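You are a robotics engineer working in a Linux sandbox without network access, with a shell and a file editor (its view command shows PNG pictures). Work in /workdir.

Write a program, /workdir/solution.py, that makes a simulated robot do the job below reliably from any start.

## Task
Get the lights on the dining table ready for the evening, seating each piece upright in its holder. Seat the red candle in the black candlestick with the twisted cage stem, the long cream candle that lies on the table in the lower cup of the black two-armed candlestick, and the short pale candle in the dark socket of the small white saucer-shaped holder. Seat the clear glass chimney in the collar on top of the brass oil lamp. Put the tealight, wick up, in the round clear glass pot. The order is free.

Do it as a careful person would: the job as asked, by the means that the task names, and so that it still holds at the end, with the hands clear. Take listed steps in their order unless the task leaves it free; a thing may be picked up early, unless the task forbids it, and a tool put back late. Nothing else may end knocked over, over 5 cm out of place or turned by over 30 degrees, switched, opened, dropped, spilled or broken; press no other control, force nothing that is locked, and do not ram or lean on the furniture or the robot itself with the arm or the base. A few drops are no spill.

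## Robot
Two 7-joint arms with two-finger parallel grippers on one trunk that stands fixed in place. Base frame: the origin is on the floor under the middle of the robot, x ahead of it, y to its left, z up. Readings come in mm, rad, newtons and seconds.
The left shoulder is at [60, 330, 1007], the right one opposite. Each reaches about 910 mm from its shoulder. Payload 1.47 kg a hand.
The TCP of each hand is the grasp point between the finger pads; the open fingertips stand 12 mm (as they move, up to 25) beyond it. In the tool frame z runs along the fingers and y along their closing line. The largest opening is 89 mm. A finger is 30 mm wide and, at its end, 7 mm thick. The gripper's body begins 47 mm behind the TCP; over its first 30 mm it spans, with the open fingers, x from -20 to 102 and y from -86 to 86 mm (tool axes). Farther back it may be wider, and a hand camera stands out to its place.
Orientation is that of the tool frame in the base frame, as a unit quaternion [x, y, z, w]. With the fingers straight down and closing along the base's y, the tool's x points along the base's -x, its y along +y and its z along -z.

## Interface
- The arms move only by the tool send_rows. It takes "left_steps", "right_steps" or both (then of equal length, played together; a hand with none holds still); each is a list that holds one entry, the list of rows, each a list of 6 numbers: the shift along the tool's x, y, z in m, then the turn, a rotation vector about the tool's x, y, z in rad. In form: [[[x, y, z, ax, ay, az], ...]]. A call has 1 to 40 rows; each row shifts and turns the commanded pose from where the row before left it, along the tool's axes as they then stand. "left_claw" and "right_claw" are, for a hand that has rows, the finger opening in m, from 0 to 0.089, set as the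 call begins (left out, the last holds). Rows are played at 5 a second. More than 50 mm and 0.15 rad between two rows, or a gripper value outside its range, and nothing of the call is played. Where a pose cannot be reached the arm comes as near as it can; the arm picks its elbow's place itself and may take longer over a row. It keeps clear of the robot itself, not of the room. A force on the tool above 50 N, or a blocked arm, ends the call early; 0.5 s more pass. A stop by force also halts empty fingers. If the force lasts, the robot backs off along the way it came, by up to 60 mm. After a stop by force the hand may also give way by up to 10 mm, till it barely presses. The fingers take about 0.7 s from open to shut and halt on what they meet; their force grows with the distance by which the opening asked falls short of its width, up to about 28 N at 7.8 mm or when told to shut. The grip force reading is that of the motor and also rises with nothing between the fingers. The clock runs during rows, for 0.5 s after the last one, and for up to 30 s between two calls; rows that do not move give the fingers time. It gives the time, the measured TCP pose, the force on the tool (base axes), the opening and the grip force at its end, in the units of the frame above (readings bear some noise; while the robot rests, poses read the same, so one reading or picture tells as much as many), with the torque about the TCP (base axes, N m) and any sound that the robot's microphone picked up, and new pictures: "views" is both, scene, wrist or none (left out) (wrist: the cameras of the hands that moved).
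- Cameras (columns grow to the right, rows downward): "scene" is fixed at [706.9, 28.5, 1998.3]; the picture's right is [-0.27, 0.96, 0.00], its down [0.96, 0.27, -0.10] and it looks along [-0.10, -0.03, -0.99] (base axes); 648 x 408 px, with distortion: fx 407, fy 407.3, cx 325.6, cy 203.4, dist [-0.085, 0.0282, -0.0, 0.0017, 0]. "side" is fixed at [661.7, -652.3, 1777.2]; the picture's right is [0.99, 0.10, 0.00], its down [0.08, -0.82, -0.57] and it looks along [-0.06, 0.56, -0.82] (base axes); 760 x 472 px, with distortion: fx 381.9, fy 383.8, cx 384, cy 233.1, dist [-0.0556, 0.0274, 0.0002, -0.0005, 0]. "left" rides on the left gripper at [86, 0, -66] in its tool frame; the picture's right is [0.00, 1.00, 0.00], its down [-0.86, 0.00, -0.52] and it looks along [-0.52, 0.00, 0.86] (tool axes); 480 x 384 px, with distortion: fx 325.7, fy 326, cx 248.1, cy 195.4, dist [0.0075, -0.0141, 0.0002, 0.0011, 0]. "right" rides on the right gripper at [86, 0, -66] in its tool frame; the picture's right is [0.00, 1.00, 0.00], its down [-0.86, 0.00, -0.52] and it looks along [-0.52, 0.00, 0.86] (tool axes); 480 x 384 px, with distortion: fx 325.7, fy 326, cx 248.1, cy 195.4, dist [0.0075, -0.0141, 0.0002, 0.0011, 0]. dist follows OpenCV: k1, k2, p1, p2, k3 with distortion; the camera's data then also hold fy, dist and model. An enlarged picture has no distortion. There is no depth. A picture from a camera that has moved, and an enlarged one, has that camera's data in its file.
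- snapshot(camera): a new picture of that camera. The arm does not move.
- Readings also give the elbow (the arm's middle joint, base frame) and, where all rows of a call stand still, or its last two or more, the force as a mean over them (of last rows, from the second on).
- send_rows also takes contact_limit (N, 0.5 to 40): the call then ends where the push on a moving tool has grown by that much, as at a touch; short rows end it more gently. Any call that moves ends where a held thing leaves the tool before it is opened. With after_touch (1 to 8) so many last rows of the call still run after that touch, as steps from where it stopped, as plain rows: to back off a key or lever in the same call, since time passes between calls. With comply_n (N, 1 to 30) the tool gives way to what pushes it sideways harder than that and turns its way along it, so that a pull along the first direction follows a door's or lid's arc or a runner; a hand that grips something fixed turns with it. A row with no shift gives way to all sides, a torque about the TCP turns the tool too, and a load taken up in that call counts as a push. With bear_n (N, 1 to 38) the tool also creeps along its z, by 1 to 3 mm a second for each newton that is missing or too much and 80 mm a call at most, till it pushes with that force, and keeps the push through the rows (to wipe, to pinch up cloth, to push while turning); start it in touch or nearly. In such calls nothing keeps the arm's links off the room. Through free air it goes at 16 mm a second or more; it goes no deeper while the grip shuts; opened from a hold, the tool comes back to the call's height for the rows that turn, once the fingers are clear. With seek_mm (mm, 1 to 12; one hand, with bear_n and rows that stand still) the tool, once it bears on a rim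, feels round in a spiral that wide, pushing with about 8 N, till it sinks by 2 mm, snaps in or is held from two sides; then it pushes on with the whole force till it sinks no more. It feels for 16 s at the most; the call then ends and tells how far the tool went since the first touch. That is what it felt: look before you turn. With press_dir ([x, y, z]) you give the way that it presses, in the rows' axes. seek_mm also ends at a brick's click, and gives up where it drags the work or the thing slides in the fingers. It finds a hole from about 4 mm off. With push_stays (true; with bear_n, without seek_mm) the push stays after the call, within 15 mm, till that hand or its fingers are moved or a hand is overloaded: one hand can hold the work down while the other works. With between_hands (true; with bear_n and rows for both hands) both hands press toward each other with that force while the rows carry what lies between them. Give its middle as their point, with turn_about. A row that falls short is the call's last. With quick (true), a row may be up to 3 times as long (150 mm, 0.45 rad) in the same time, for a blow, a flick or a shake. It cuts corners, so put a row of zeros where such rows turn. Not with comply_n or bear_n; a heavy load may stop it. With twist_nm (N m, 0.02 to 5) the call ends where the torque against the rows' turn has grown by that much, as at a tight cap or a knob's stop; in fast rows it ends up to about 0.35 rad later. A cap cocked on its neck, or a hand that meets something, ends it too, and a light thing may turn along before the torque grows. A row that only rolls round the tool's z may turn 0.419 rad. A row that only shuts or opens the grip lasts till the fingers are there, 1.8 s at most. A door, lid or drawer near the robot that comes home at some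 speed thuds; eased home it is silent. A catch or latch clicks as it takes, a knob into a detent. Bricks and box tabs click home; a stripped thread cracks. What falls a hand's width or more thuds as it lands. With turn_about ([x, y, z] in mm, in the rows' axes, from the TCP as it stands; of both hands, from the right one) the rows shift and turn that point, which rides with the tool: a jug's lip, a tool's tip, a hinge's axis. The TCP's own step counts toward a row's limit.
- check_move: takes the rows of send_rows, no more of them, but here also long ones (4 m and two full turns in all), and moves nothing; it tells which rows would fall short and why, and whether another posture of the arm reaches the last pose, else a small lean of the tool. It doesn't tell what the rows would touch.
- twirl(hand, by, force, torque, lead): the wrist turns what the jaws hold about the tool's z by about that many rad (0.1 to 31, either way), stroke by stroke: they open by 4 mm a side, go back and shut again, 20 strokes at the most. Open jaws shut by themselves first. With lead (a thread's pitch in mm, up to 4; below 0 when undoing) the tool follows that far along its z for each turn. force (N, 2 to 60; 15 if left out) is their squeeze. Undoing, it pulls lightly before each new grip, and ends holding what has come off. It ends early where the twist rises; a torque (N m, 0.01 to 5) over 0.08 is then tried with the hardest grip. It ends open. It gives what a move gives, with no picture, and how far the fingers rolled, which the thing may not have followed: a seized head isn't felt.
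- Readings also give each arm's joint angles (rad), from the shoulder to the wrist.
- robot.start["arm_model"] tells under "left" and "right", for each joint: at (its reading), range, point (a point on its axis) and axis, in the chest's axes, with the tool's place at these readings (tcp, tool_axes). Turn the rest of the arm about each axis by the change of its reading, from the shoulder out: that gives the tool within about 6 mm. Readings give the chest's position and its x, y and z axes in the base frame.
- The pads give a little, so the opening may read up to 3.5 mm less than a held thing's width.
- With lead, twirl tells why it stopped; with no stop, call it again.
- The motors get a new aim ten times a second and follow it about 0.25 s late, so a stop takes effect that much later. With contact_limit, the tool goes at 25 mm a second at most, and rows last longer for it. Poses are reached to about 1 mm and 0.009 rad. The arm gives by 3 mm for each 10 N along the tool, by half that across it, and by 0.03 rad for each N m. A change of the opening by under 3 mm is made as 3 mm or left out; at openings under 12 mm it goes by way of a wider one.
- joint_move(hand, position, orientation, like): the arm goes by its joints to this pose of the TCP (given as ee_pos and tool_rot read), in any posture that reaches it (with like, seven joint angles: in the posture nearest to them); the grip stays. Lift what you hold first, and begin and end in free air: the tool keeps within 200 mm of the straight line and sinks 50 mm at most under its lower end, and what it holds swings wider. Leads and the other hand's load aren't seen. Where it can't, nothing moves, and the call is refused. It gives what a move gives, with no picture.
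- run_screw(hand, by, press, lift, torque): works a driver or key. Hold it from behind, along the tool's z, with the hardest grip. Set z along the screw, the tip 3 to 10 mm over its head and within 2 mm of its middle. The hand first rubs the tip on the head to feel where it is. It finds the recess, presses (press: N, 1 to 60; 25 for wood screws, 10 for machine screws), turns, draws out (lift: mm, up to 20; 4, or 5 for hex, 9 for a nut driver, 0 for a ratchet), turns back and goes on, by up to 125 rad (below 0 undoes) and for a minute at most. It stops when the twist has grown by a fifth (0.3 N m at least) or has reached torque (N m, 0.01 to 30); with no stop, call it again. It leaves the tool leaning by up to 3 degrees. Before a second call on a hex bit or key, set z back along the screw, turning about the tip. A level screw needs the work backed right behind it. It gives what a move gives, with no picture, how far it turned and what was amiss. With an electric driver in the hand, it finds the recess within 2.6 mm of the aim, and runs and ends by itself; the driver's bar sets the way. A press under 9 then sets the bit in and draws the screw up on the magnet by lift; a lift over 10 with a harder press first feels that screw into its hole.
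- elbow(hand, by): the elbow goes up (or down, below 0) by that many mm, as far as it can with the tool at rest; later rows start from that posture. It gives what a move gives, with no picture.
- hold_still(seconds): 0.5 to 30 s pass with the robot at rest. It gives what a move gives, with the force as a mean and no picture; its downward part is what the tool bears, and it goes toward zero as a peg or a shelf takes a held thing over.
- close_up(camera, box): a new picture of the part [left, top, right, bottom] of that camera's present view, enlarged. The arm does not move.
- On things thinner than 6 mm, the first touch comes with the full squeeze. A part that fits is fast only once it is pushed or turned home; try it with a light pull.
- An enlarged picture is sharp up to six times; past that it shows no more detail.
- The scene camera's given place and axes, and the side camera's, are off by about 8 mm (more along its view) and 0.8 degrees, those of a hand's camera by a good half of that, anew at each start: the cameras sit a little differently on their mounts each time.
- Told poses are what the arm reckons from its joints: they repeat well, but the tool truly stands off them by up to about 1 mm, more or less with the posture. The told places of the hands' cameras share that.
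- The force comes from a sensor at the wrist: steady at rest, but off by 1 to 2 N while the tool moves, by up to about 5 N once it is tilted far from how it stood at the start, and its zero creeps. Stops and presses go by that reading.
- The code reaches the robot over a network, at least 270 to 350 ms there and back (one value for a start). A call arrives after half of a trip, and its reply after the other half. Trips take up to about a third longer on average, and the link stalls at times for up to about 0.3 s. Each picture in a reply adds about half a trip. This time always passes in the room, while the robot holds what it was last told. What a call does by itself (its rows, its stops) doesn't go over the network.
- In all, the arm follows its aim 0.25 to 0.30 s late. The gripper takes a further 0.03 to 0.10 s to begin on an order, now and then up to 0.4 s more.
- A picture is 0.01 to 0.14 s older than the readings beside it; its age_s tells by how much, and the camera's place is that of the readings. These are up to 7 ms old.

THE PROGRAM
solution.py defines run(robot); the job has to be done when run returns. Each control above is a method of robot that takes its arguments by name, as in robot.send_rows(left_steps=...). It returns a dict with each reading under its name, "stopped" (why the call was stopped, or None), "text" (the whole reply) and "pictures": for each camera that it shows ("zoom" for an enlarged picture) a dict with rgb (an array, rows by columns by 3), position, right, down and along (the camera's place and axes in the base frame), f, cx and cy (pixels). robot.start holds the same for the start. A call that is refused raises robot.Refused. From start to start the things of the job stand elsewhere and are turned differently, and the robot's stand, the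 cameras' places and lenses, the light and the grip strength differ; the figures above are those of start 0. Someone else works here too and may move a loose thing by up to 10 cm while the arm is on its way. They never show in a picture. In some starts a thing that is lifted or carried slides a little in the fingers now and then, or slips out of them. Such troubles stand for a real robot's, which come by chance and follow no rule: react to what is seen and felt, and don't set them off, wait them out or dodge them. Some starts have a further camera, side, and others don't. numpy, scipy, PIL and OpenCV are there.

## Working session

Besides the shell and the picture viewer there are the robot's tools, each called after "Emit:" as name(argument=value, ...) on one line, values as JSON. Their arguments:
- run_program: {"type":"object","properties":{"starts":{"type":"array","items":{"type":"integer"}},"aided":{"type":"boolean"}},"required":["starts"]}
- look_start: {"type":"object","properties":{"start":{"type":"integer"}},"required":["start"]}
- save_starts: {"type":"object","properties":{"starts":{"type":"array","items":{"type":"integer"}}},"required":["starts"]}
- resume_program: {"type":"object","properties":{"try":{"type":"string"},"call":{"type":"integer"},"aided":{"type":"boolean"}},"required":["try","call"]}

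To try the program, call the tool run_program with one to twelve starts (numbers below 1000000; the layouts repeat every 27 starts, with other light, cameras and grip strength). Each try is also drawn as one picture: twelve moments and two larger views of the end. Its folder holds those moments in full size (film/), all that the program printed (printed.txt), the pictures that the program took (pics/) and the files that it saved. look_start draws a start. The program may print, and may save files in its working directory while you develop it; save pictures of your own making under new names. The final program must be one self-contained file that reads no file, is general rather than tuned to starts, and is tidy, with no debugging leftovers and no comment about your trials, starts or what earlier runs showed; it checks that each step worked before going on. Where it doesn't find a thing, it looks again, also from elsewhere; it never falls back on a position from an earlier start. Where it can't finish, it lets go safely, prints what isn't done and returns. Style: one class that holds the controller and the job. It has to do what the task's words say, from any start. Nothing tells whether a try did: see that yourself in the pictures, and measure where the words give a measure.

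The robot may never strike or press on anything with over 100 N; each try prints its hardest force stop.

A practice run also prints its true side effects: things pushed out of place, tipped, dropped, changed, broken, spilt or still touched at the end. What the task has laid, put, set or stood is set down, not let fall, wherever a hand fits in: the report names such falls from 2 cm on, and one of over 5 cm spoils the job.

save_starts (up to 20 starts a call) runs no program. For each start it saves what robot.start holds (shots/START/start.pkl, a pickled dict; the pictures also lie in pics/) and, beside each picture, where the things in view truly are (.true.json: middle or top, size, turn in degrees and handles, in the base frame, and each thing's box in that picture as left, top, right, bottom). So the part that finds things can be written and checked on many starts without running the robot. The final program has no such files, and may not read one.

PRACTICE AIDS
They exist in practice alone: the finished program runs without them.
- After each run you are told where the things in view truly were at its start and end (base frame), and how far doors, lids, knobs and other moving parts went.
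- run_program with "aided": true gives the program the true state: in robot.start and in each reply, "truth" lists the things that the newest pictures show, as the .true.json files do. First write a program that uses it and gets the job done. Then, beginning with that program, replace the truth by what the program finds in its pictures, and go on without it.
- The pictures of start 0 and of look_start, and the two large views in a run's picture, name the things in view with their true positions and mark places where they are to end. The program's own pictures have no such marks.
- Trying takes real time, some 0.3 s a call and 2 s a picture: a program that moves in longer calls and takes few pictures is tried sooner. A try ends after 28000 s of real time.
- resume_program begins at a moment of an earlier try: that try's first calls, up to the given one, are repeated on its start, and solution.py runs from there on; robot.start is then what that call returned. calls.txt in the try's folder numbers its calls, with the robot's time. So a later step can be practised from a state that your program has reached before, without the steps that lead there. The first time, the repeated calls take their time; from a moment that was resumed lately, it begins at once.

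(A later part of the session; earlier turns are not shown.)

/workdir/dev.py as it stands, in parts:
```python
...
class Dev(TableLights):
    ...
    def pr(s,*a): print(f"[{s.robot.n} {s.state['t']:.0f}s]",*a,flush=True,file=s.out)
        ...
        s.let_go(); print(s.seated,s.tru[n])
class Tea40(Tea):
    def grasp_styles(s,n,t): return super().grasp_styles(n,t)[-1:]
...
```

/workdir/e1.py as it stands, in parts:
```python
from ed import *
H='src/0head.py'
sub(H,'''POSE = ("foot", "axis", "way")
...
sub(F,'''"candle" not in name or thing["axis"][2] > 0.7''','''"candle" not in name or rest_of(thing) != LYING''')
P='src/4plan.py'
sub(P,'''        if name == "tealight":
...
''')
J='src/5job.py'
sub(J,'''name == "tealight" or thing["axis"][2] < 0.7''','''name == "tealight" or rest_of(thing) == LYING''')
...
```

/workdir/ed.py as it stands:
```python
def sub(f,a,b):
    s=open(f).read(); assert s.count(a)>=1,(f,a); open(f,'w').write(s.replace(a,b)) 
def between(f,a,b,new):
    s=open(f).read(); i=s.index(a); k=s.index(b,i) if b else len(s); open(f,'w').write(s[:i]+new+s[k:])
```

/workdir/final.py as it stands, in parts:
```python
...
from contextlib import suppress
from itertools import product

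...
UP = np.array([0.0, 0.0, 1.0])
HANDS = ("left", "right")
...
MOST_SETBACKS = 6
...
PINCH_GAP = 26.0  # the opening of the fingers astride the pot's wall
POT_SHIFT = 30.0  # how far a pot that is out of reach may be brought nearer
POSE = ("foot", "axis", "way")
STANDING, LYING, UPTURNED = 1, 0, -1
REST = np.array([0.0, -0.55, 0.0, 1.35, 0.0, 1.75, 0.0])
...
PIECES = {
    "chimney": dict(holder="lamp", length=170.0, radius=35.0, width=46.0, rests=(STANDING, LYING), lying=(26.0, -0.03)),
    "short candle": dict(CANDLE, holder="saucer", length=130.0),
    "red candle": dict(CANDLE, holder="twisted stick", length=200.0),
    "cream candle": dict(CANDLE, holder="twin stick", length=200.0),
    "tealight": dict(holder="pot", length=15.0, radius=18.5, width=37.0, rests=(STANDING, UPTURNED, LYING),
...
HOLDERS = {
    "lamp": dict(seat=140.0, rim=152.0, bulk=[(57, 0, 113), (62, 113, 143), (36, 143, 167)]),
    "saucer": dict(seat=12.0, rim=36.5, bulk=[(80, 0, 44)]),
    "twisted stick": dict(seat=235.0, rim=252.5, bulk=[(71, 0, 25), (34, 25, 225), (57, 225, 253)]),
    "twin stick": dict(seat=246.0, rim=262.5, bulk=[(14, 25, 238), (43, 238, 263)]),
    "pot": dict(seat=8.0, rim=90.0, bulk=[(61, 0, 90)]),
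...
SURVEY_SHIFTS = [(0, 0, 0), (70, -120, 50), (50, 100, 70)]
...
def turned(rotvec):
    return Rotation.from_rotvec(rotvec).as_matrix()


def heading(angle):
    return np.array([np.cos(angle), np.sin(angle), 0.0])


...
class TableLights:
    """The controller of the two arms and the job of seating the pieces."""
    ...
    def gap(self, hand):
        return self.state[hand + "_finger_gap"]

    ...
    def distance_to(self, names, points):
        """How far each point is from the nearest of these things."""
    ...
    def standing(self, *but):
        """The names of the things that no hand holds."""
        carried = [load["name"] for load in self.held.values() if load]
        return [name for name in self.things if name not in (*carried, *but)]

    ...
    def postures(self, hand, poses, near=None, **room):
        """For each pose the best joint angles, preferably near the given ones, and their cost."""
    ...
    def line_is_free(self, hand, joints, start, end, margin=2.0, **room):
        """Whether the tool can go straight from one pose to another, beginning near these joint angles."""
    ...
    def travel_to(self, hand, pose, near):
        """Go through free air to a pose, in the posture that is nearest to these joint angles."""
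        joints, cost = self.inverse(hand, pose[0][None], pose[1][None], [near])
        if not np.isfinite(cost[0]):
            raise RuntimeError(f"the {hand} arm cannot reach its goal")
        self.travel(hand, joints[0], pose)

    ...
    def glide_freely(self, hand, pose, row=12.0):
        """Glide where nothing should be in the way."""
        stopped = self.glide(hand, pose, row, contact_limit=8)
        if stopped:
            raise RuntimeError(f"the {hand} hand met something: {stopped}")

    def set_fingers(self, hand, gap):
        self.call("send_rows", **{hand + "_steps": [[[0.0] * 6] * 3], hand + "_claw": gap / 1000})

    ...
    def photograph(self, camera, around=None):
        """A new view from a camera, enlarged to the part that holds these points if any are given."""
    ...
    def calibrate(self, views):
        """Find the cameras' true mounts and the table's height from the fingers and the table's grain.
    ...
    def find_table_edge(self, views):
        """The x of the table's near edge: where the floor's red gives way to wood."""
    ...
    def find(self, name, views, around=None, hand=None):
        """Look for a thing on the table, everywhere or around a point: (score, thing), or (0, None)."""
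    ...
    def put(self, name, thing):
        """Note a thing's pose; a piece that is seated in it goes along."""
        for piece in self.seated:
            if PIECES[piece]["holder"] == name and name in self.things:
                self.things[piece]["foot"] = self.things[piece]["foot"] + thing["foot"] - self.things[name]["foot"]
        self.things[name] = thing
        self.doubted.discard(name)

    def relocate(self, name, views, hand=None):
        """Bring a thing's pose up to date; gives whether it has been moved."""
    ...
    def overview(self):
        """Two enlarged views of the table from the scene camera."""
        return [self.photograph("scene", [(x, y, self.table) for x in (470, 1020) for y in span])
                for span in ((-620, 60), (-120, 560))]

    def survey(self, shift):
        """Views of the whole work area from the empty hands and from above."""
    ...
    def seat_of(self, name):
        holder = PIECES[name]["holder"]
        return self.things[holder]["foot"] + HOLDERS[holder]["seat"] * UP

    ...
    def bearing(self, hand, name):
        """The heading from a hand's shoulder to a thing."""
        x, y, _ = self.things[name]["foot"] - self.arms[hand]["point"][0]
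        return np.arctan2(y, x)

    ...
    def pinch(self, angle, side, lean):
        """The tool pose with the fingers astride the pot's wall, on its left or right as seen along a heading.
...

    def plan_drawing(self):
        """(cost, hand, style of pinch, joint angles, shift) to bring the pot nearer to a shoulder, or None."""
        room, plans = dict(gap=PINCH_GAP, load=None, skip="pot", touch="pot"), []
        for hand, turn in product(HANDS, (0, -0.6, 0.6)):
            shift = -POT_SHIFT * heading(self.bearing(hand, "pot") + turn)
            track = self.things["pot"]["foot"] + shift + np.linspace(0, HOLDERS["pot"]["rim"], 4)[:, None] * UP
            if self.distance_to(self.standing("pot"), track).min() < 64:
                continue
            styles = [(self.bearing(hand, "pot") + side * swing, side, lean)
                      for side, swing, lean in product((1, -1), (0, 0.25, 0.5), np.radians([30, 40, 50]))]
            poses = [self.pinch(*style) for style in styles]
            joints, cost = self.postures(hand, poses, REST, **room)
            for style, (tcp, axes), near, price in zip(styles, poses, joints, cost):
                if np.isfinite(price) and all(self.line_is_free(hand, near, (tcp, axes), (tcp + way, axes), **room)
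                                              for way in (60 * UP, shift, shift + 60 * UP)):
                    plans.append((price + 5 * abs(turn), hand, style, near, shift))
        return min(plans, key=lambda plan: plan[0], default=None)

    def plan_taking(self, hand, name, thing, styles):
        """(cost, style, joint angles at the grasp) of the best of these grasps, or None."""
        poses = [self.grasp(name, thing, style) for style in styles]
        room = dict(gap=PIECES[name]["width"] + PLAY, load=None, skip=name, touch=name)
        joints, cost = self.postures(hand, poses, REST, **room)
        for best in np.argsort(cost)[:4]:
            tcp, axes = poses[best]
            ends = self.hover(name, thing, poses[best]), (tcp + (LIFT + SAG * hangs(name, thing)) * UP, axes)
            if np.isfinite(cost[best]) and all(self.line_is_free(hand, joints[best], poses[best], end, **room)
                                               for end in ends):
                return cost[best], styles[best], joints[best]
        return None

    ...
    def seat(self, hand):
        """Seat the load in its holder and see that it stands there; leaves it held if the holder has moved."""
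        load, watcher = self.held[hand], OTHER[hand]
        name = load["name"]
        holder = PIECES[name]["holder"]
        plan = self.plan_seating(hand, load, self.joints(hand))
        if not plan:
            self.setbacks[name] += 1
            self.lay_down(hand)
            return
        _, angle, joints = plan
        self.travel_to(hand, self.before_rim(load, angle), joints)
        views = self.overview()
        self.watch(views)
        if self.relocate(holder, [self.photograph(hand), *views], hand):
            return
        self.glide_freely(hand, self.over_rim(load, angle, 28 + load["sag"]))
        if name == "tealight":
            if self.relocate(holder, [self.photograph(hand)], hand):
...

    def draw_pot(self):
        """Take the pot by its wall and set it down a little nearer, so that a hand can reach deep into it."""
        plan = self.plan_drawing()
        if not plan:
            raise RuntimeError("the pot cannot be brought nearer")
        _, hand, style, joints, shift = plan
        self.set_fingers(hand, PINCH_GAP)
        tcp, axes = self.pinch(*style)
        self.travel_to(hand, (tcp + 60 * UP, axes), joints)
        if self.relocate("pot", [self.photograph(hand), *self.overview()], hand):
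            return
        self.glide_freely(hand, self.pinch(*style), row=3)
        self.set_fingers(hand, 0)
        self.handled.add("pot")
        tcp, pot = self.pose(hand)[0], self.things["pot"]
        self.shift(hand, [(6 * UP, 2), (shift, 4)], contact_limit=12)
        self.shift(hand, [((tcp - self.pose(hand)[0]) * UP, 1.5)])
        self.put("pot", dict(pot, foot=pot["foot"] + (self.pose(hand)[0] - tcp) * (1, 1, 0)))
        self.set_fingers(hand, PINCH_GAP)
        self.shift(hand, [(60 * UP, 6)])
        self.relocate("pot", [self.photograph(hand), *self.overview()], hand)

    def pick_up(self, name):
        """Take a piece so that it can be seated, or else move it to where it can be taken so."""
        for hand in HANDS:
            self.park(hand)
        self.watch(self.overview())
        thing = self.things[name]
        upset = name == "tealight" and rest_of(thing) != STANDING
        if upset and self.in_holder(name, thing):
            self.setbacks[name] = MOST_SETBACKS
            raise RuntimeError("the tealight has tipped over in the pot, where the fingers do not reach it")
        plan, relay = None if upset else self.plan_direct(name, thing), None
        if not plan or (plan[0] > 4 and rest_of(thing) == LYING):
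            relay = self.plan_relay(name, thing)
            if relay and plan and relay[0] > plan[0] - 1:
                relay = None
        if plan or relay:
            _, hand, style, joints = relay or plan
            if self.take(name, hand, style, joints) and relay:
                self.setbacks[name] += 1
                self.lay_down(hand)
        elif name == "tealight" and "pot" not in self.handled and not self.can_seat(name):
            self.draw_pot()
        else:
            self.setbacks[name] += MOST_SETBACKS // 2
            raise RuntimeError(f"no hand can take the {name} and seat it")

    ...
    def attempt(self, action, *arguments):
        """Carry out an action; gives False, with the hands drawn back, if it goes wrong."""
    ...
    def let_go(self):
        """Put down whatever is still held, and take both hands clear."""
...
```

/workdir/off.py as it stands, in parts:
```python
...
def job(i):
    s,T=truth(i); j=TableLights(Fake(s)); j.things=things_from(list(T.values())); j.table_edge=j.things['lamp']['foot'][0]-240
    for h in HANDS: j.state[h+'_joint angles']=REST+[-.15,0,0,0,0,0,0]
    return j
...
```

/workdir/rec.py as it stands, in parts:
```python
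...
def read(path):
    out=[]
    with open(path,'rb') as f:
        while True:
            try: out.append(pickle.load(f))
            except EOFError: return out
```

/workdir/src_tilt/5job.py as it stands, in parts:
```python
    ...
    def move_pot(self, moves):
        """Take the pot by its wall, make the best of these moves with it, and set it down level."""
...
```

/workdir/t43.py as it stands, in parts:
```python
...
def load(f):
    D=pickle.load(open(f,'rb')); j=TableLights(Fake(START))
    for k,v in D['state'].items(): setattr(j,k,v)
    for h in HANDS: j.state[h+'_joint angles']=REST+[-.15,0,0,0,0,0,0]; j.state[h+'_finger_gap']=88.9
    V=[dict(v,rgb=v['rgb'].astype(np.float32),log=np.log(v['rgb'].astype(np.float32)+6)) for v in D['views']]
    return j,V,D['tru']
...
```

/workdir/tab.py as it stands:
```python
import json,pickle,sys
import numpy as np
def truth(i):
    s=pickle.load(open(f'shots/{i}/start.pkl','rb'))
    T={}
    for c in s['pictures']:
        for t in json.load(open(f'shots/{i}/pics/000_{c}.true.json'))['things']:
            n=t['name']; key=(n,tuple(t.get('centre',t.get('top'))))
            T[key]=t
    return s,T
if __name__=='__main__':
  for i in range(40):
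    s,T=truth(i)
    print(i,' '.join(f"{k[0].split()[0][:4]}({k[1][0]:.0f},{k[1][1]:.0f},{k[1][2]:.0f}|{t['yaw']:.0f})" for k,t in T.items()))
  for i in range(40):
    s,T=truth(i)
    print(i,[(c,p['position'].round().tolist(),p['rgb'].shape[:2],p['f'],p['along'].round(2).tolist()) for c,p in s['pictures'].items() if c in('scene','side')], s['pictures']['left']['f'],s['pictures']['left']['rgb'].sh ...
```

```bash
cd /workdir && python3 - <<'E'
from ed import *
between('src/4plan.py','    def plan_drawing(','    def plan_taking(','''    def pot_route(self, style, shift, roll):
        """Tool poses that lift the pot, carry it by this shift and then roll it over, its pinched side upward."""
        (tcp, axes), lift = self.pinch(*style), (36 if roll else 6) * UP
        middle = self.things["pot"]["foot"] + HOLDERS["pot"]["rim"] / 2 * UP
        turns = turned(np.arange(0, roll + 0.1, 0.4)[:, None] * style[1] * heading(style[0]))
        return [(tcp + lift, axes)] + [(middle + lift + shift + turn @ (tcp - middle), turn @ axes) for turn in turns]

    def plan_pinching(self, distance, roll):
        """(cost, hand, style, joint angles, shift) to carry the pot this far, best toward a shoulder, or None.

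        Where it is rolled over, there has to be room for what comes out.
        """
        room, plans = dict(gap=PINCH_GAP, load=None, skip="pot", touch="pot"), []
        for hand, turn in product(HANDS, (0, -0.6, 0.6, -1.2, 1.2, -1.8, 1.8) if roll else (0, -0.6, 0.6)):
            shift = -distance * heading(self.bearing(hand, "pot") + turn)
            track = self.things["pot"]["foot"] + shift + np.linspace(0, HOLDERS["pot"]["rim"], 4)[:, None] * UP
            others = self.standing("pot", "tealight" if roll else None)
            if min(self.distance_to(others, track).min(), track[0, 0] - self.table_edge) < (130 if roll else 64):
                continue
            styles = [(self.bearing(hand, "pot") + side * swing, side, lean)
                      for side, swing, lean in product((1, -1), (0, 0.25, 0.5), np.radians([30, 40, 50]))]
            poses = [self.pinch(*style) for style in styles]
            joints, cost = self.postures(hand, poses, REST, **room)
            for style, (tcp, axes), near, price in zip(styles, poses, joints, cost):
                route = [(tcp + 60 * UP, axes), *self.pot_route(style, shift, roll), (tcp + shift + 60 * UP, axes)]
                if np.isfinite(price) and all(self.line_is_free(hand, near, *leg, **room)
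                                              for leg in zip(route, route[1:])):
                    plans.append((price + 5 * abs(turn), hand, style, near, shift))
        return min(plans, key=lambda plan: plan[0], default=None)

''')
between('src/5job.py','    def draw_pot(','    def pick_up(','''    def move_pot(self, distance, roll=0.0):
        """Take the pot by its wall, carry it this far and set it down; with a roll, empty it there and put it back."""
        plan = self.plan_pinching(distance, roll)
        if not plan:
            raise RuntimeError("no hand can move the pot")
        _, hand, style, joints, shift = plan
        self.set_fingers(hand, PINCH_GAP)
        tcp, axes = self.pinch(*style)
        self.travel_to(hand, (tcp + 60 * UP, axes), joints)
        if self.relocate("pot", [self.photograph(hand), *self.overview()], hand):
            return
        self.glide_freely(hand, self.pinch(*style), row=3)
        self.set_fingers(hand, 0)
        self.handled.add("pot")
        tcp, pot, route = self.pose(hand)[0], self.things["pot"], self.pot_route(style, shift, roll)
        if roll:
            route += [(place + 25 * UP, axes) for place, axes in route[::-1]]
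            self.things.pop("tealight")
            self.doubted.add("tealight")
        for pose in route:
            self.glide(hand, pose, row=4, contact_limit=12)
        self.shift(hand, [((tcp - self.pose(hand)[0]) * UP, 1.5)], contact_limit=5)
        self.put("pot", dict(pot, foot=pot["foot"] + (self.pose(hand)[0] - tcp) * (1, 1, 0)))
        self.set_fingers(hand, PINCH_GAP)
        self.shift(hand, [(60 * UP, 6)])
        self.relocate("pot", [self.photograph(hand), *self.overview()], hand)

''')
sub('src/5job.py','''            self.setbacks[name] = MOST_SETBACKS
            raise RuntimeError("the tealight has tipped over in the pot, where the fingers do not reach it")
''','''            self.setbacks[name] += 1
            self.move_pot(POUR_SHIFT, POUR_ROLL)
            return
''')
sub('src/5job.py','self.draw_pot()','self.move_pot(POT_SHIFT)')
sub('src/0head.py','POSE = (','POUR_SHIFT, POUR_ROLL = 150.0, 2.0  # how far aside and over, in rad, the pot goes to let a tipped tealight out\nPOSE = (')
s=open('dev.py').read()
i=s.index('class Tea40')
s=s[:i]+'''class Pour(Toss):
    """Resumed with the tealight tipped in the pot."""
    def __init__(s,robot):
        import os; k=open('/workdir/resume.txt').read().strip()
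        st=pickle.load(open(f'/workdir/shots/{k}/start.pkl','rb')); robot.start={**st,**{k:v for k,v in robot.start.items() if k!='pictures'}}; super().__init__(robot)
    def glide(s,hand,pose,*a,**k):
        r=super().glide(hand,pose,*a,**k)
        if s.gap(hand)<15 and not s.held[hand]: s.pr('   glide',s.gap(hand),s.state[hand+'_contact_force'],s.tru.get('pot'),s.tru.get('tealight'))
        return r
    def plan_pinching(s,*a):
        r=super().plan_pinching(*a); s.pr('pinch',r); return r
    def run(s):
        n='tealight'; s.robot._f=open('/dev/null','wb'); s.shift('right',[(max(960-s.pose('right')[0][2],5)*UP,15)]); s.shift('right',[(np.array([-250.,-50,60]),25)])
        V=s.calibrate(s.survey(SURVEY_SHIFTS[0])); s.table_edge=s.find_table_edge(V)
        for h in HOLDERS: s.put(h,s.find(h,V)[1])
        s.seated=set(PIECES)-{n}; s.doubted=set(); s.handled=set(PIECES); s.t0=1e9
        for p in s.seated: s.things[p]=dict(foot=s.seat_of(p),axis=UP,way=UP)
        s.put(n,s.find(n,V)[1]); s.pr(s.things[n],s.tru[n]); s.finish()
    def finish(s):
        n='tealight'
        for _ in range(2):
            s.setbacks[n]=0
            for _ in range(24):
                if n not in s.seated and s.setbacks[n]<MOST_SETBACKS and not s.attempt(s.step,n): s.setbacks[n]+=1
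        s.let_go(); print(s.seated,s.tru[n],s.tru['pot'])
'''+s[i:]
open('dev.py','w').write(s)
E
python3 build.py; awk 'length>120' final.py; echo Pour > mode.txt; echo 160 > resume.txt; cp stub.py solution.py; ls shots | tr '\n' ' '
```

```text
0 1 10 11 12 13 14 15 16 17 177 18 19 2 20 21 22 23 24 25 26 27 28 29 3 30 31 32 33 34 35 36 37 38 39 4 5 6 7 8 9 
```

Emit:
save_starts(starts=[160])

```text
shots/160: start.pkl, pics/000_scene.true.json, pics/000_right.true.json, pics/000_left.true.json, pics/000_side.true.json
```

Emit:
resume_program(try="runs/046_start160", call=251, aided=true)

```text
start 160: the program ran to its end; ended at 796 s after 121 calls; force stops 0; side effects: none; picture: runs/048_start160/film.png
truly, at the start (base frame, mm): spare candle middle [630.0, 30.0, 770.0], turned 180.0 degrees; twisted candlestick socket top [910.0, 350.0, 995.0], turned 180.0 degrees; spare candle middle [710.0, -50.0, 770.0], turned 180.0 degrees; twin candlestick low socket top [884.0, 167.0, 1006.0], turned 180.0 degrees; candle middle [640.0, 395.0, 770.0], turned 180.0 degrees; chamberstick socket top [760.0, 290.0, 772.0], turned 120.0 degrees; lamp chimney middle [604.0, 190.0, 845.0], turned -67.0 degrees; lamp gallery top [790.0, 50.0, 900.0], turned 180.0 degrees; tealight middle [760.0, -100.0, 767.0], turned 137.0 degrees; glass pot top [910.0, -293.0, 768.0], turned -125.0 degrees
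truly, at the end (base frame, mm): spare candle middle [909.0, 350.0, 1095.0], turned 84.0 degrees; twisted candlestick socket top [910.0, 350.0, 995.0], turned 180.0 degrees; spare candle middle [883.0, 169.0, 1106.0], turned 63.0 degrees; twin candlestick low socket top [884.0, 167.0, 1006.0], turned 180.0 degrees; candle middle [760.0, 291.0, 837.0], turned 38.0 degrees; chamberstick socket top [760.0, 290.0, 772.0], turned 120.0 degrees; lamp chimney middle [789.0, 50.0, 985.0], turned -29.0 degrees; lamp gallery top [790.0, 50.0, 900.0], turned 180.0 degrees; tealight middle [925.0, -294.0, 775.0], turned 172.0 degrees; glass pot top [916.0, -301.0, 768.0], turned -132.0 degrees
truly, parts that move: lamp wick wheel turns from 0 (shut) to 90 (open) degrees: 0 at the start, 0 to 0 on the way, 0 at the end
{'short candle', 'tealight', 'red candle', 'cream candle', 'chimney'} (array([ 925., -294.,  775.]), 0, 172.0) (array([ 916., -301.,  768.]), 0, -132.0)
```

```bash
cd /workdir && cat runs/048_start160/dev.txt | sed 's/array//g; s/np.float64//g' | cut -c1-190
```

```text
[31 572s]   find tealight 0.74 (([ 923.08, -307.53,  775.28]), ([ 0.,  0., -1.])) (([ 924., -309.,  775.]), 180, 169.0)
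[31 572s] {'foot': ([ 923.08, -307.53,  782.78]), 'axis': ([ 0.,  0., -1.]), 'way': ([ 1., -0.,  0.])} (([ 924., -309.,  775.]), 180, 169.0)
[33 572s] pinch ((0.9090581665634618), 'right', ((-0.20532791026546432), -1, (0.8726646259971648)), ([-0.01,  1.04, -0.02,  1.07, -0.02,  0.32,  0.26]), ([-149.85,   -6.7 ,   -0.  ]))
[38 614s]  relocate pot False [0.57 2.21] (([ 0.9,  0.3, -0.2]), 0)
[41 626s]    glide 2.8 [0.8, -0.3, -3.4] (([ 914., -302.,  802.]), 0, -132.0) (([ 926., -320.,  809.]), 179, 162.0)
[42 634s]    glide 2.8 [0.8, -0.4, -3.5] (([ 765., -305.,  805.]), 0, -133.0) (([ 777., -324.,  812.]), 179, 161.0)
[43 637s]    glide 2.8 [0.9, -0.4, -3.5] (([ 762., -320.,  809.]), 0, -134.0) (([ 772., -300.,  808.]), 158, 146.0)
[44 640s]    glide 2.4 [1.0, -0.4, -3.6] (([ 759., -331.,  818.]), 0, -141.0) (([ 769., -313.,  808.]), 135, 151.0)
[45 642s]    glide 2.8 [1.1, -0.4, -3.8] (([ 758., -336.,  831.]), 0, -158.0) (([ 771., -321.,  814.]), 107, 164.0)
[46 646s]    glide 2.8 [1.2, -0.3, -3.8] (([ 757., -338.,  846.]), 0, 168.0) (([ 769., -331.,  824.]), 86, 168.0)
[47 648s]    glide 2.8 [1.5, -0.2, -3.8] (([ 757., -332.,  861.]), 0, 134.0) (([ 805., -200.,  767.]), 0, 180.0)
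[48 651s]    glide 2.8 [1.2, -0.3, -4.0] (([ 758., -333.,  884.]), 0, 133.0) (([ 805., -200.,  767.]), 0, 180.0)
[49 653s]    glide 2.8 [1.2, -0.2, -3.4] (([ 757., -337.,  871.]), 0, 168.0) (([ 805., -200.,  767.]), 0, 180.0)
[50 656s]    glide 2.8 [1.1, -0.1, -3.8] (([ 758., -337.,  856.]), 0, -158.0) (([ 805., -200.,  767.]), 0, 180.0)
[51 658s]    glide 2.4 [0.7, -0.2, -3.8] (([ 759., -330.,  844.]), 0, -140.0) (([ 805., -200.,  767.]), 0, 180.0)
[52 661s]    glide 2.4 [0.6, -0.2, -3.1] (([ 761., -321.,  833.]), 0, -134.0) (([ 805., -200.,  767.]), 0, 180.0)
[53 665s]    glide 2.8 [0.7, -0.3, -3.2] (([ 765., -306.,  827.]), 0, -132.0) (([ 805., -200.,  767.]), 0, 180.0)
[54 674s]    glide 2.8 [0.7, -0.2, -3.3] (([ 916., -300.,  829.]), 0, -132.0) (([ 805., -200.,  767.]), 0, 180.0)
[61 689s]  relocate pot True [0.56 2.17] (([ 0.9,  0.3, -0.2]), 0)
[90 740s]   find tealight 1.0 (([ 804.68, -199.9 ,  767.28]), ([0., 0., 1.])) (([ 805., -200.,  767.]), 0, 180.0)
[90 740s] looked 759.8 566.0 missing set()
[92 740s] direct tealight ((4.08), 'right')
[92 740s] take tealight right 44.0 7 15.0 [ 0.03  0.9   0.18  1.66  0.04 -0.2  -0.22]
[97 750s]  relocate tealight False [1. 2.] (([ 0.6, -1. ,  0.3]), 0)
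[99 754s]  relocate tealight False [1. 1.] (([ 0.5, -0.9,  0.3]), 0)
[103 763s]  took True 36.4
[108 767s]  relocate pot False [0.58 1.71] (([ 1.3,  0.3, -0.2]), 0)
[110 774s]  relocate pot False [0.65 0.37] (([ 0.2,  0.2, -0.2]), 0)
[112 782s]   stopped send_rows stopped in row 23 (right hand): the force on the tool changed by as much as
[112 782s]  lower 35.8 [1.3, -0.5, 0.4]
```

View /workdir/runs/048_start160/film.png

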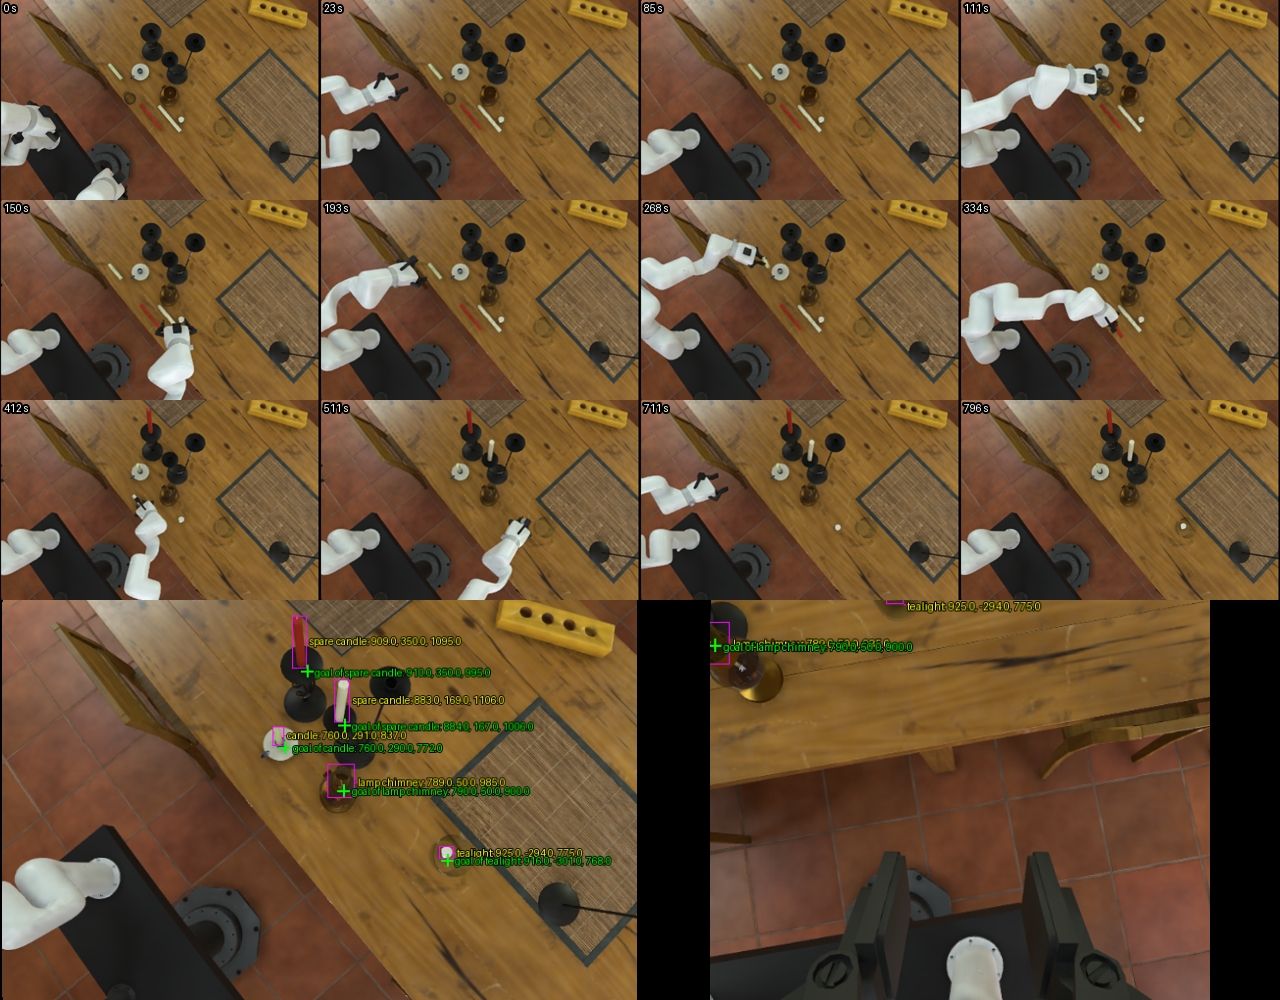

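```bash
cd /workdir && python3 - <<'E'
from ed import *
between('src/5job.py','''        tcp, pot, route = self.pose(hand)[0]''','''        self.shift(hand, [((tcp - self.pose(hand)[0]) * UP, 1.5)]''','''        tcp, pot = self.pose(hand)[0], self.things["pot"]
        passed = list(takewhile(lambda pose: not self.glide(hand, pose, row=4, contact_limit=12),
                                self.pot_route(style, shift, roll)))
        if roll:
            self.things.pop("tealight")
            self.doubted.add("tealight")
            for place, axes in passed[::-1]:
                self.glide(hand, (place + 25 * UP, axes), row=6, contact_limit=12)
''')
sub('src/0head.py','import product','import product, takewhile')
s=open('dev.py').read()
i=s.index('class Tea40')
s=s[:i]+'''class Pour2(Pour):
    """The whole job, then the pot is emptied by force and the tealight seated again."""
    def __init__(s,robot): Dev.__init__(s,robot); s.robot._f=open('/dev/null','wb'); s.quiet=True
    def pr(s,*a):
        if not s.quiet: super().pr(*a)
    def glide(s,hand,pose,*a,**k):
        t=s.tru.get('tealight'); r=Dev.glide(s,hand,pose,*a,**k)
        if s.gap(hand)<15 and not s.held[hand] and t[0][2]>772 and s.tru['tealight'][0][2]<780 and t[0][2]>800: s.pr('   out',t,s.tru['pot'],s.tru['tealight'])
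        return r
    def relocate(s,n,views,hand=None): return TableLights.relocate(s,n,views,hand)
    def run(s):
        TableLights.run(s); s.quiet=False; s.t0=1e9
        for _ in range(2):
            if 'tealight' not in s.seated: break
            s.pr('---- pour',s.tru['pot']); s.seated.discard('tealight'); s.things['tealight']=dict(foot=s.seat_of('tealight')+15*UP,axis=-UP,way=UP)
            w=s.watch; s.watch=lambda v:None; s.attempt(s.step,'tealight'); del s.watch; s.pr('poured',s.tru['pot'],s.tru['tealight']); s.finish()
'''+s[i:]
open('dev.py','w').write(s)
E
python3 build.py; awk 'length>120' final.py; echo Pour2 > mode.txt
```

```text
(no output)
```

Emit:
run_program(starts=[177,161,148,149], aided=true)

```text
start 177: the program ran to its end; ended at 486 s after 254 calls; force stops 0; side effects: none; picture: runs/049_start177/film.png
truly, at the start (base frame, mm): spare candle middle [580.0, -120.0, 770.0], turned 180.0 degrees; twisted candlestick socket top [860.0, 200.0, 995.0], turned 180.0 degrees; spare candle middle [660.0, -200.0, 770.0], turned 180.0 degrees; twin candlestick low socket top [834.0, 18.0, 1006.0], turned 180.0 degrees; candle middle [590.0, 245.0, 770.0], turned 180.0 degrees; chamberstick socket top [710.0, 140.0, 772.0], turned 120.0 degrees; lamp chimney middle [588.0, 71.0, 845.0], turned -171.0 degrees; lamp gallery top [740.0, -100.0, 900.0], turned 180.0 degrees; tealight middle [646.0, -440.0, 767.0], turned 7.0 degrees; glass pot top [947.0, -209.0, 768.0], turned -5.0 degrees
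truly, at the end (base frame, mm): spare candle middle [860.0, 200.0, 1095.0], turned 57.0 degrees; twisted candlestick socket top [860.0, 200.0, 995.0], turned 180.0 degrees; spare candle middle [834.0, 18.0, 1106.0], turned 52.0 degrees; twin candlestick low socket top [834.0, 18.0, 1006.0], turned 180.0 degrees; candle middle [711.0, 139.0, 837.0], turned 25.0 degrees; chamberstick socket top [710.0, 140.0, 772.0], turned 120.0 degrees; lamp chimney middle [741.0, -99.0, 985.0], turned 139.0 degrees; lamp gallery top [740.0, -100.0, 900.0], turned 180.0 degrees; tealight middle [932.0, -204.0, 775.0], turned 21.0 degrees; glass pot top [913.0, -211.0, 768.0], turned -8.0 degrees
truly, parts that move: lamp wick wheel turns from 0 (shut) to 90 (open) degrees: 0 at the start, 0 to 0 on the way, 0 at the end
All five pieces are seated.
Setback: no hand can move the pot
Setback: no hand can take the tealight and seat it
Setback: no hand can take the tealight and seat it
Setback: no hand can take the tealight and seat it
Setback: no hand can take the tealight and seat it
{'red candle', 'cream candle', 'short candle', 'chimney'} (array([ 932., -204.,  775.]), 0, 21.0) (array([ 913., -211.,  768.]), 0, -8.0)

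start 161: the program ran to its end; ended at 455 s after 229 calls; force stops 0; side effects: none; picture: runs/049_start161/film.png
truly, at the start (base frame, mm): spare candle middle [580.0, -70.0, 770.0], turned 180.0 degrees; twisted candlestick socket top [860.0, 250.0, 995.0], turned 180.0 degrees; spare candle middle [660.0, -150.0, 770.0], turned 180.0 degrees; twin candlestick low socket top [834.0, 68.0, 1006.0], turned 180.0 degrees; candle middle [590.0, 295.0, 770.0], turned 180.0 degrees; chamberstick socket top [710.0, 190.0, 772.0], turned 120.0 degrees; lamp chimney middle [723.0, 68.0, 845.0], turned 28.0 degrees; lamp gallery top [740.0, -50.0, 900.0], turned 180.0 degrees; tealight middle [768.0, -398.0, 767.0], turned 80.0 degrees; glass pot top [658.0, -358.0, 768.0], turned 15.0 degrees
truly, at the end (base frame, mm): spare candle middle [859.0, 249.0, 1095.0], turned 68.0 degrees; twisted candlestick socket top [860.0, 250.0, 995.0], turned 180.0 degrees; spare candle middle [834.0, 66.0, 1106.0], turned 55.0 degrees; twin candlestick low socket top [834.0, 68.0, 1006.0], turned 180.0 degrees; candle middle [710.0, 190.0, 837.0], turned 30.0 degrees; chamberstick socket top [710.0, 190.0, 772.0], turned 120.0 degrees; lamp chimney middle [740.0, -49.0, 985.0], turned 44.0 degrees; lamp gallery top [740.0, -50.0, 900.0], turned 180.0 degrees; tealight middle [668.0, -358.0, 775.0], turned 81.0 degrees; glass pot top [660.0, -358.0, 768.0], turned 15.0 degrees
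truly, parts that move: lamp wick wheel turns from 0 (shut) to 90 (open) degrees: 0 at the start, 0 to 0 on the way, 0 at the end
All five pieces are seated.
Setback: no hand can move the pot
Setback: no hand can take the tealight and seat it
Setback: no hand can take the tealight and seat it
Setback: no hand can take the tealight and seat it
Setback: no hand can take the tealight and seat it
{'chimney', 'cream candle', 'short candle', 'red candle'} (array([ 668., -358.,  775.]), 0, 81.0) (array([ 660., -358.,  768.]), 0, 15.0)

start 148: the program ran to its end; ended at 994 s after 499 calls; force stops 0; side effects: none; picture: runs/049_start148/film.png
truly, at the start (base frame, mm): spare candle middle [580.0, -70.0, 770.0], turned 180.0 degrees; twisted candlestick socket top [860.0, 250.0, 995.0], turned 180.0 degrees; spare candle middle [660.0, -150.0, 770.0], turned 180.0 degrees; twin candlestick low socket top [834.0, 68.0, 1006.0], turned 180.0 degrees; candle middle [590.0, 295.0, 770.0], turned 180.0 degrees; chamberstick socket top [710.0, 190.0, 772.0], turned 120.0 degrees; lamp chimney middle [544.0, 87.0, 845.0], turned 76.0 degrees; lamp gallery top [740.0, -50.0, 900.0], turned 180.0 degrees; tealight middle [606.0, -479.0, 767.0], turned -97.0 degrees; glass pot top [871.0, -384.0, 768.0], turned -153.0 degrees
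truly, at the end (base frame, mm): spare candle middle [859.0, 251.0, 1095.0], turned 68.0 degrees; twisted candlestick socket top [860.0, 250.0, 995.0], turned 180.0 degrees; spare candle middle [834.0, 68.0, 1106.0], turned 56.0 degrees; twin candlestick low socket top [834.0, 68.0, 1006.0], turned 180.0 degrees; candle middle [710.0, 190.0, 837.0], turned 29.0 degrees; chamberstick socket top [710.0, 190.0, 772.0], turned 120.0 degrees; lamp chimney middle [740.0, -50.0, 985.0], turned 31.0 degrees; lamp gallery top [740.0, -50.0, 900.0], turned 180.0 degrees; tealight middle [860.0, -395.0, 775.0], turned 63.0 degrees; glass pot top [852.0, -395.0, 768.0], turned -138.0 degrees
truly, parts that move: lamp wick wheel turns from 0 (shut) to 90 (open) degrees: 0 at the start, 0 to 0 on the way, 0 at the end
All five pieces are seated.
{'tealight', 'chimney', 'red candle', 'short candle', 'cream candle'} (array([ 866., -387.,  775.]), 0, 164.0) (array([ 854., -389.,  768.]), 0, -135.0)
{'tealight', 'chimney', 'red candle', 'short candle', 'cream candle'} (array([ 860., -395.,  775.]), 0, 63.0) (array([ 852., -395.,  768.]), 0, -138.0)

start 149: the program ran to its end; ended at 1059 s after 501 calls; force stops 0; side effects: none; picture: runs/049_start149/film.png
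truly, at the start (base frame, mm): spare candle middle [580.0, -20.0, 770.0], turned 180.0 degrees; twisted candlestick socket top [860.0, 300.0, 995.0], turned 180.0 degrees; spare candle middle [660.0, -100.0, 770.0], turned 180.0 degrees; twin candlestick low socket top [834.0, 118.0, 1006.0], turned 180.0 degrees; candle middle [590.0, 345.0, 770.0], turned 180.0 degrees; chamberstick socket top [710.0, 240.0, 772.0], turned 120.0 degrees; lamp chimney middle [553.0, 188.0, 845.0], turned -108.0 degrees; lamp gallery top [740.0, 0.0, 900.0], turned 180.0 degrees; tealight middle [897.0, -369.0, 767.0], turned 106.0 degrees; glass pot top [820.0, -144.0, 768.0], turned 112.0 degrees
truly, at the end (base frame, mm): spare candle middle [859.0, 300.0, 1095.0], turned 72.0 degrees; twisted candlestick socket top [860.0, 300.0, 995.0], turned 180.0 degrees; spare candle middle [834.0, 117.0, 1106.0], turned 59.0 degrees; twin candlestick low socket top [834.0, 118.0, 1006.0], turned 180.0 degrees; candle middle [709.0, 240.0, 837.0], turned 34.0 degrees; chamberstick socket top [710.0, 240.0, 772.0], turned 120.0 degrees; lamp chimney middle [740.0, 0.0, 985.0], turned -62.0 degrees; lamp gallery top [740.0, 0.0, 900.0], turned 180.0 degrees; tealight middle [817.0, -144.0, 775.0], turned -127.0 degrees; glass pot top [812.0, -154.0, 768.0], turned 121.0 degrees
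truly, parts that move: lamp wick wheel turns from 0 (shut) to 90 (open) degrees: 0 at the start, 0 to 0 on the way, 0 at the end
All five pieces are seated.
{'short candle', 'red candle', 'tealight', 'cream candle', 'chimney'} (array([ 825., -148.,  775.]), 0, -5.0) (array([ 816., -149.,  768.]), 0, 116.0)
{'short candle', 'red candle', 'tealight', 'cream candle', 'chimney'} (array([ 817., -144.,  775.]), 0, -127.0) (array([ 812., -154.,  768.]), 0, 121.0)
```

```bash
cd /workdir; for s in 148 149; do echo == $s; grep -v "stopped\|direct\|relay\|looked\|took" runs/049_start$s/dev.txt | sed 's/array//g; s/np.float64//g' | cut -c1-200; done; cat off.py | head -40; cat t29.py | head -30
```

```text
== 148
[221 436s] ---- pour (([ 870., -384.,  768.]), 0, -153.0)
[223 436s] pinch ((0.9126968730684245), 'right', ((-0.3157893543823802), -1, (0.5235987755982988)), ([ 0.04,  0.97, -0.18,  1.5 ,  0.22, -0.36,  0.16]), ([-149.68,    9.86,   -0.  ]))
[240 483s]    out (([ 722., -321.,  814.]), 103, 11.0) (([ 710., -390.,  847.]), 0, 180.0) (([ 729., -276.,  767.]), 180, 63.0)
[251 512s] poured (([ 856., -387.,  768.]), 0, -136.0) (([ 729., -276.,  767.]), 180, 63.0)
[281 562s]   find tealight 0.81 (([ 728.76, -274.5 ,  766.74]), ([ 0.,  0., -1.])) (([ 729., -276.,  767.]), 180, 63.0)
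[283 562s] take tealight right 33.0 6 8.0 [ 0.    0.81  0.05  2.08 -0.1  -0.74 -0.01]
[295 589s] lay down right
[306 610s] take tealight right 25.0 7.5 180.0 [-0.18  0.47  0.1   1.98  0.55  0.81  1.06]
[319 638s] lay down right
[331 660s] take tealight right 60.0 5 90.0 [ 0.15  0.49 -0.03  1.98  0.8   0.78 -2.06]
[351 700s]  lower 24.9 [1.6, 0.0, 0.8]
[360 714s] ---- pour (([ 854., -389.,  768.]), 0, -135.0)
[362 714s] pinch ((0.8860769351003415), 'right', ((-0.31985415275251994), -1, (0.5235987755982988)), ([ 0.01,  0.93, -0.13,  1.58,  0.25, -0.41,  0.11]), ([-149.63,   10.47,   -0.  ]))
[377 758s]    out (([ 708., -403.,  823.]), 96, 163.0) (([ 696., -410.,  851.]), 0, 151.0) (([ 752., -274.,  768.]), 180, 164.0)
[390 790s] poured (([ 696., -410.,  851.]), 0, 151.0) (([ 752., -274.,  768.]), 180, 164.0)
[420 840s]   find tealight 0.81 (([ 751.97, -272.97,  766.74]), ([ 0.,  0., -1.])) (([ 752., -274.,  768.]), 180, 164.0)
[422 840s] take tealight right 33.0 6 8.0 [ 0.02  0.85  0.03  1.98 -0.12 -0.69  0.02]
[434 869s] lay down right
[445 890s] take tealight right 25.0 7.5 180.0 [-0.18  0.47  0.1   1.98  0.55  0.81  1.06]
[458 918s] lay down right
[470 940s] take tealight right 60.0 5 90.0 [ 0.15  0.49 -0.03  1.98  0.8   0.78 -2.06]
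[490 980s]  lower 25.8 [1.3, -0.9, 0.3]
== 149
[221 456s] ---- pour (([ 820., -144.,  768.]), 0, 112.0)
[223 456s] pinch ((0.9102465141570918), 'right', ((0.24009745445284533), -1, (0.5235987755982988)), ([-0.1 ,  0.95,  0.27,  1.57, -0.29, -0.39,  0.11]), ([-145.7 ,  -35.67,   -0.  ]))
[252 536s] poured (([ 680., -213.,  844.]), 0, -165.0) (([ 670., -197.,  817.]), 98, -139.0)
[282 591s]   find tealight 0.85 (([629.08, -76.76, 765.85]), ([ 0.,  0., -1.])) (([ 670., -197.,  817.]), 98, -139.0)
[284 591s] take tealight right 33.0 6 0.0 [ 0.54  0.83  0.21  2.05  0.88 -0.91 -0.37]
[296 621s] lay down right
[308 646s] take tealight left 33.0 7.5 180.0 [0.68 0.67 0.06 1.89 0.45 0.   2.62]
[320 677s] lay down left
[332 701s] take tealight right 60.0 5 75.0 [ 0.06  0.44 -0.09  2.07  0.9   0.72 -2.05]
[352 742s]  lower 26.9 [0.0, 1.1, 1.3]
[361 756s] ---- pour (([ 816., -149.,  768.]), 0, 116.0)
[363 756s] pinch ((0.9037819361508519), 'right', ((0.2365629507402953), -1, (0.5235987755982988)), ([-0.1 ,  0.94,  0.27,  1.59, -0.29, -0.4 ,  0.11]), ([-145.82,  -35.15,   -0.  ]))
[391 835s] poured (([ 676., -217.,  843.]), 0, -168.0) (([ 665., -203.,  818.]), 97, 19.0)
[421 889s]   find tealight 0.85 (([632.8 , -70.75, 765.85]), ([ 0.,  0., -1.])) (([ 665., -203.,  818.]), 97, 19.0)
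[423 889s] take tealight right 33.0 6 0.0 [ 0.55  0.84  0.21  2.02  0.9  -0.9  -0.39]
[435 919s] lay down right
[448 947s] take tealight left 33.0 7.5 180.0 [0.68 0.67 0.06 1.89 0.45 0.   2.62]
[460 978s] lay down left
[472 1003s] take tealight right 60.0 5 90.0 [ 0.05  0.49 -0.1   1.97  0.78  0.88 -2.18]
[492 1044s]  lower 27.6 [0.3, 0.9, 1.4]
import pickle,numpy as np,time,sys
from tab import truth
import core
from core import *
NAMES={'twisted candlestick socket':'twisted stick','twin candlestick low socket':'twin stick','candle':'short candle','chamberstick socket':'saucer','lamp chimney':'chimney','lamp gallery':'lamp','tealight':'tealight','glass pot':'pot'}
def things_from(T):
    out={}; sp=sorted([t for t in T if t['name']=='spare candle'],key=lambda t:t['centre'][0])
    for t in T:
        n=NAMES.get(t['name']) or (('red candle' if t is sp[0] else 'cream candle') if t['name']=='spare candle' else None)
        if n is None or (n=='pot' and 'top' not in t): continue
        if 'top' in t: out[n]=dict(foot=np.array([*t['top'][:2],760.]),axis=UP.copy())
        else:
            a=np.array([0,1.,0]) if t['tilt']>45 else UP.copy()
            out[n]=dict(foot=np.array(t['centre'])-a*PIECES[n]['length']/2,axis=a)
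            if t['tilt']<45: out[n]['foot'][2]=760
    if 'twin stick' in out: out['twin stick']['way']=unit([40,-36,0])
    return out
class Fake:
    Refused=ValueError
    def __init__(s,st): s.start=st
def job(i):
    s,T=truth(i); j=TableLights(Fake(s)); j.things=things_from(list(T.values())); j.table_edge=j.things['lamp']['foot'][0]-240
    for h in HANDS: j.state[h+'_joint angles']=REST+[-.15,0,0,0,0,0,0]
    return j
if __name__=='__main__':
  for i in map(int,sys.argv[1:]):
    j=job(i); print('start',i)
    for n in PIECES:
        t=time.time(); p=j.plan_job(n)
        if p:
            s=j.plan_seating(p[1],j.load_in(n,j.grasp(n,p[2])),p[3])
            print(f'  {n:13}',round(p[0],2),p[1],np.degrees(p[2][0]).round(),p[2][1],np.degrees(p[2][2]).round(),p[3].round(1),'|',round(s[0],2),np.degrees(s[1]).round(),s[2].round(1),round(time.time()-t,1))
        else: print('  ',n,None,round(time.time()-t,1))
        j.things[n]=dict(foot=j.seat_of(n),axis=UP.copy())
from off import *
np.set_printoptions(precision=1,suppress=True,linewidth=200)
def prep(i):
    j=job(i); j.table_edge=j.things['lamp']['foot'][0]-232
    for t in j.things.values(): t.setdefault('way',UP)
    for n in list(PIECES)[:4]: j.things[n]=dict(foot=j.seat_of(n),axis=UP.copy(),way=UP)
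    return j
def say(j,tag):
    t=time.time(); n='tealight'; sh=j.arms['right']['point'][0]; d=lambda m:round(np.linalg.norm((j.things[m]['foot']-sh)[:2]))
    p=j.plan_direct(n,j.things[n]); r=None if p else j.plan_relay(n,j.things[n]); o=f"{tag} pot {d('pot')} tea {d(n)} "+(f"direct {p[0]:.1f} {p[1]} {np.degrees(p[2][0]):.0f}" if p else f"relay {r[0]:.1f}" if r else 'none')
    if not(p or r):
        q=j.plan_drawing()
        if q:
            j.things['pot']['foot']=j.things['pot']['foot']+q[4]; p=j.plan_direct(n,j.things[n]); r=None if p else j.plan_relay(n,j.things[n])
            o+=f" | draw {q[0]:.1f} {np.degrees(q[2][0]):.0f} {q[2][1]} {np.degrees(q[2][2]):.0f} {q[4]} -> "+(f"direct {p[0]:.1f} {np.degrees(p[2][0]):.0f}" if p else f"relay {r[0]:.1f}" if r else 'none')
        else: o+=' | no draw'
    print(o,f"{time.time()-t:.0f}s",flush=True)
if sys.argv[1]=='a':
    for i in range(27): say(prep(i),i)
else:
    for i in (15,2,13,22):
      for dist in (870,880,890,905,920,930):
        j=prep(i); sh=j.arms['right']['point'][0]; f=j.things['pot']['foot']; f[:2]=sh[:2]+unit((f-sh)[:2])*dist; say(j,i)
```

```bash
cd /workdir && cat > t47.py <<'E'
from off import *
np.set_printoptions(precision=1,suppress=True,linewidth=200)
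def prep(i):
    j=job(i); j.table_edge=j.things['lamp']['foot'][0]-224
    for t in j.things.values(): t.setdefault('way',UP)
    for n in list(PIECES)[:4]: j.things[n]=dict(foot=j.seat_of(n),axis=UP.copy(),way=UP)
    if i==15: j.things['pot']['foot'][:2]=913,-211
    j.things['tealight']=dict(foot=j.seat_of('tealight')+[10,0,15],axis=-UP,way=UP)
    return j
if __name__=='__main__':
  for i in map(int,sys.argv[1:]) if sys.argv[1:] else range(27):
    j=prep(i); t=time.time(); q=j.plan_pinching(POUR_SHIFT,POUR_ROLL)
    print(i,j.things['pot']['foot'][:2],j.table_edge,q and (round(float(q[0]),1),q[1],np.degrees(q[2][0]).round().item(),q[2][1],np.degrees(q[2][2]).round().item(),q[4][:2].round().tolist()),round(time.time()-t),flush=True)
E
timeout 560 python3 t47.py
```

```text
0 [ 862. -274.] 516.0 (0.9, 'right', -10.0, -1, 30.0, [-150.0, -10.0]) 4
1 [ 871. -251.] 516.0 (0.9, 'right', 34.0, 1, 40.0, [-149.0, -15.0]) 4
2 [ 801. -354.] 516.0 (0.7, 'right', -31.0, -1, 50.0, [-150.0, 5.0]) 5
3 [ 860. -210.] 566.0 (0.9, 'right', 37.0, 1, 40.0, [-148.0, -22.0]) 4
4 [ 818. -257.] 516.0 (0.7, 'right', 34.0, 1, 50.0, [-149.0, -14.0]) 4
5 [ 860. -372.] 516.0 (0.9, 'right', -17.0, -1, 30.0, [-150.0, 8.0]) 5
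6 [ 793. -188.] 516.0 (3.7, 'right', -18.0, -1, 50.0, [-105.0, -107.0]) 2
7 [ 895. -338.] 516.0 (1.0, 'right', -15.0, -1, 30.0, [-150.0, 1.0]) 5
8 [ 784. -331.] 566.0 (6.9, 'right', -29.0, -1, 40.0, [-55.0, -140.0]) 2
9 [ 644. -317.] 516.0 None 1
10 [ 887. -296.] 566.0 (0.9, 'right', -26.0, -1, 40.0, [-150.0, -6.0]) 5
11 [ 871. -250.] 516.0 (0.9, 'right', 34.0, 1, 40.0, [-149.0, -15.0]) 5
12 [ 833. -163.] 516.0 (0.8, 'right', 41.0, 1, 50.0, [-147.0, -32.0]) 3
13 [ 871. -384.] 516.0 (0.9, 'right', -18.0, -1, 30.0, [-150.0, 10.0]) 5
14 [ 820. -144.] 516.0 (0.9, 'right', 14.0, -1, 30.0, [-146.0, -36.0]) 2
15 [ 913. -211.] 516.0 None 1
16 [ 811. -148.] 516.0 (0.9, 'right', 14.0, -1, 30.0, [-146.0, -35.0]) 2
17 [ 831. -229.] 566.0 (3.7, 'right', 36.0, 1, 50.0, [-134.0, 68.0]) 3
18 [ 807. -389.] 516.0 (0.7, 'right', -33.0, -1, 50.0, [-150.0, 12.0]) 5
19 [ 820. -251.] 516.0 (0.7, 'right', 35.0, 1, 50.0, [-149.0, -16.0]) 3
20 [ 863. -372.] 566.0 (0.9, 'right', -17.0, -1, 30.0, [-150.0, 8.0]) 4
21 [ 844. -292.] 516.0 (1.0, 'right', 31.0, 1, 30.0, [-150.0, -7.0]) 3
22 [ 911. -177.] 566.0 (1.0, 'right', 25.0, 1, 50.0, [-148.0, -27.0]) 3
23 [ 831. -377.] 516.0 (0.9, 'right', -32.0, -1, 40.0, [-150.0, 9.0]) 5
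24 [ 861. -228.] 516.0 (0.9, 'right', 36.0, 1, 40.0, [-149.0, -19.0]) 4
25 [ 910. -293.] 566.0 (0.9, 'right', -12.0, -1, 50.0, [-150.0, -6.0]) 5
26 [ 658. -358.] 516.0 None 1
```

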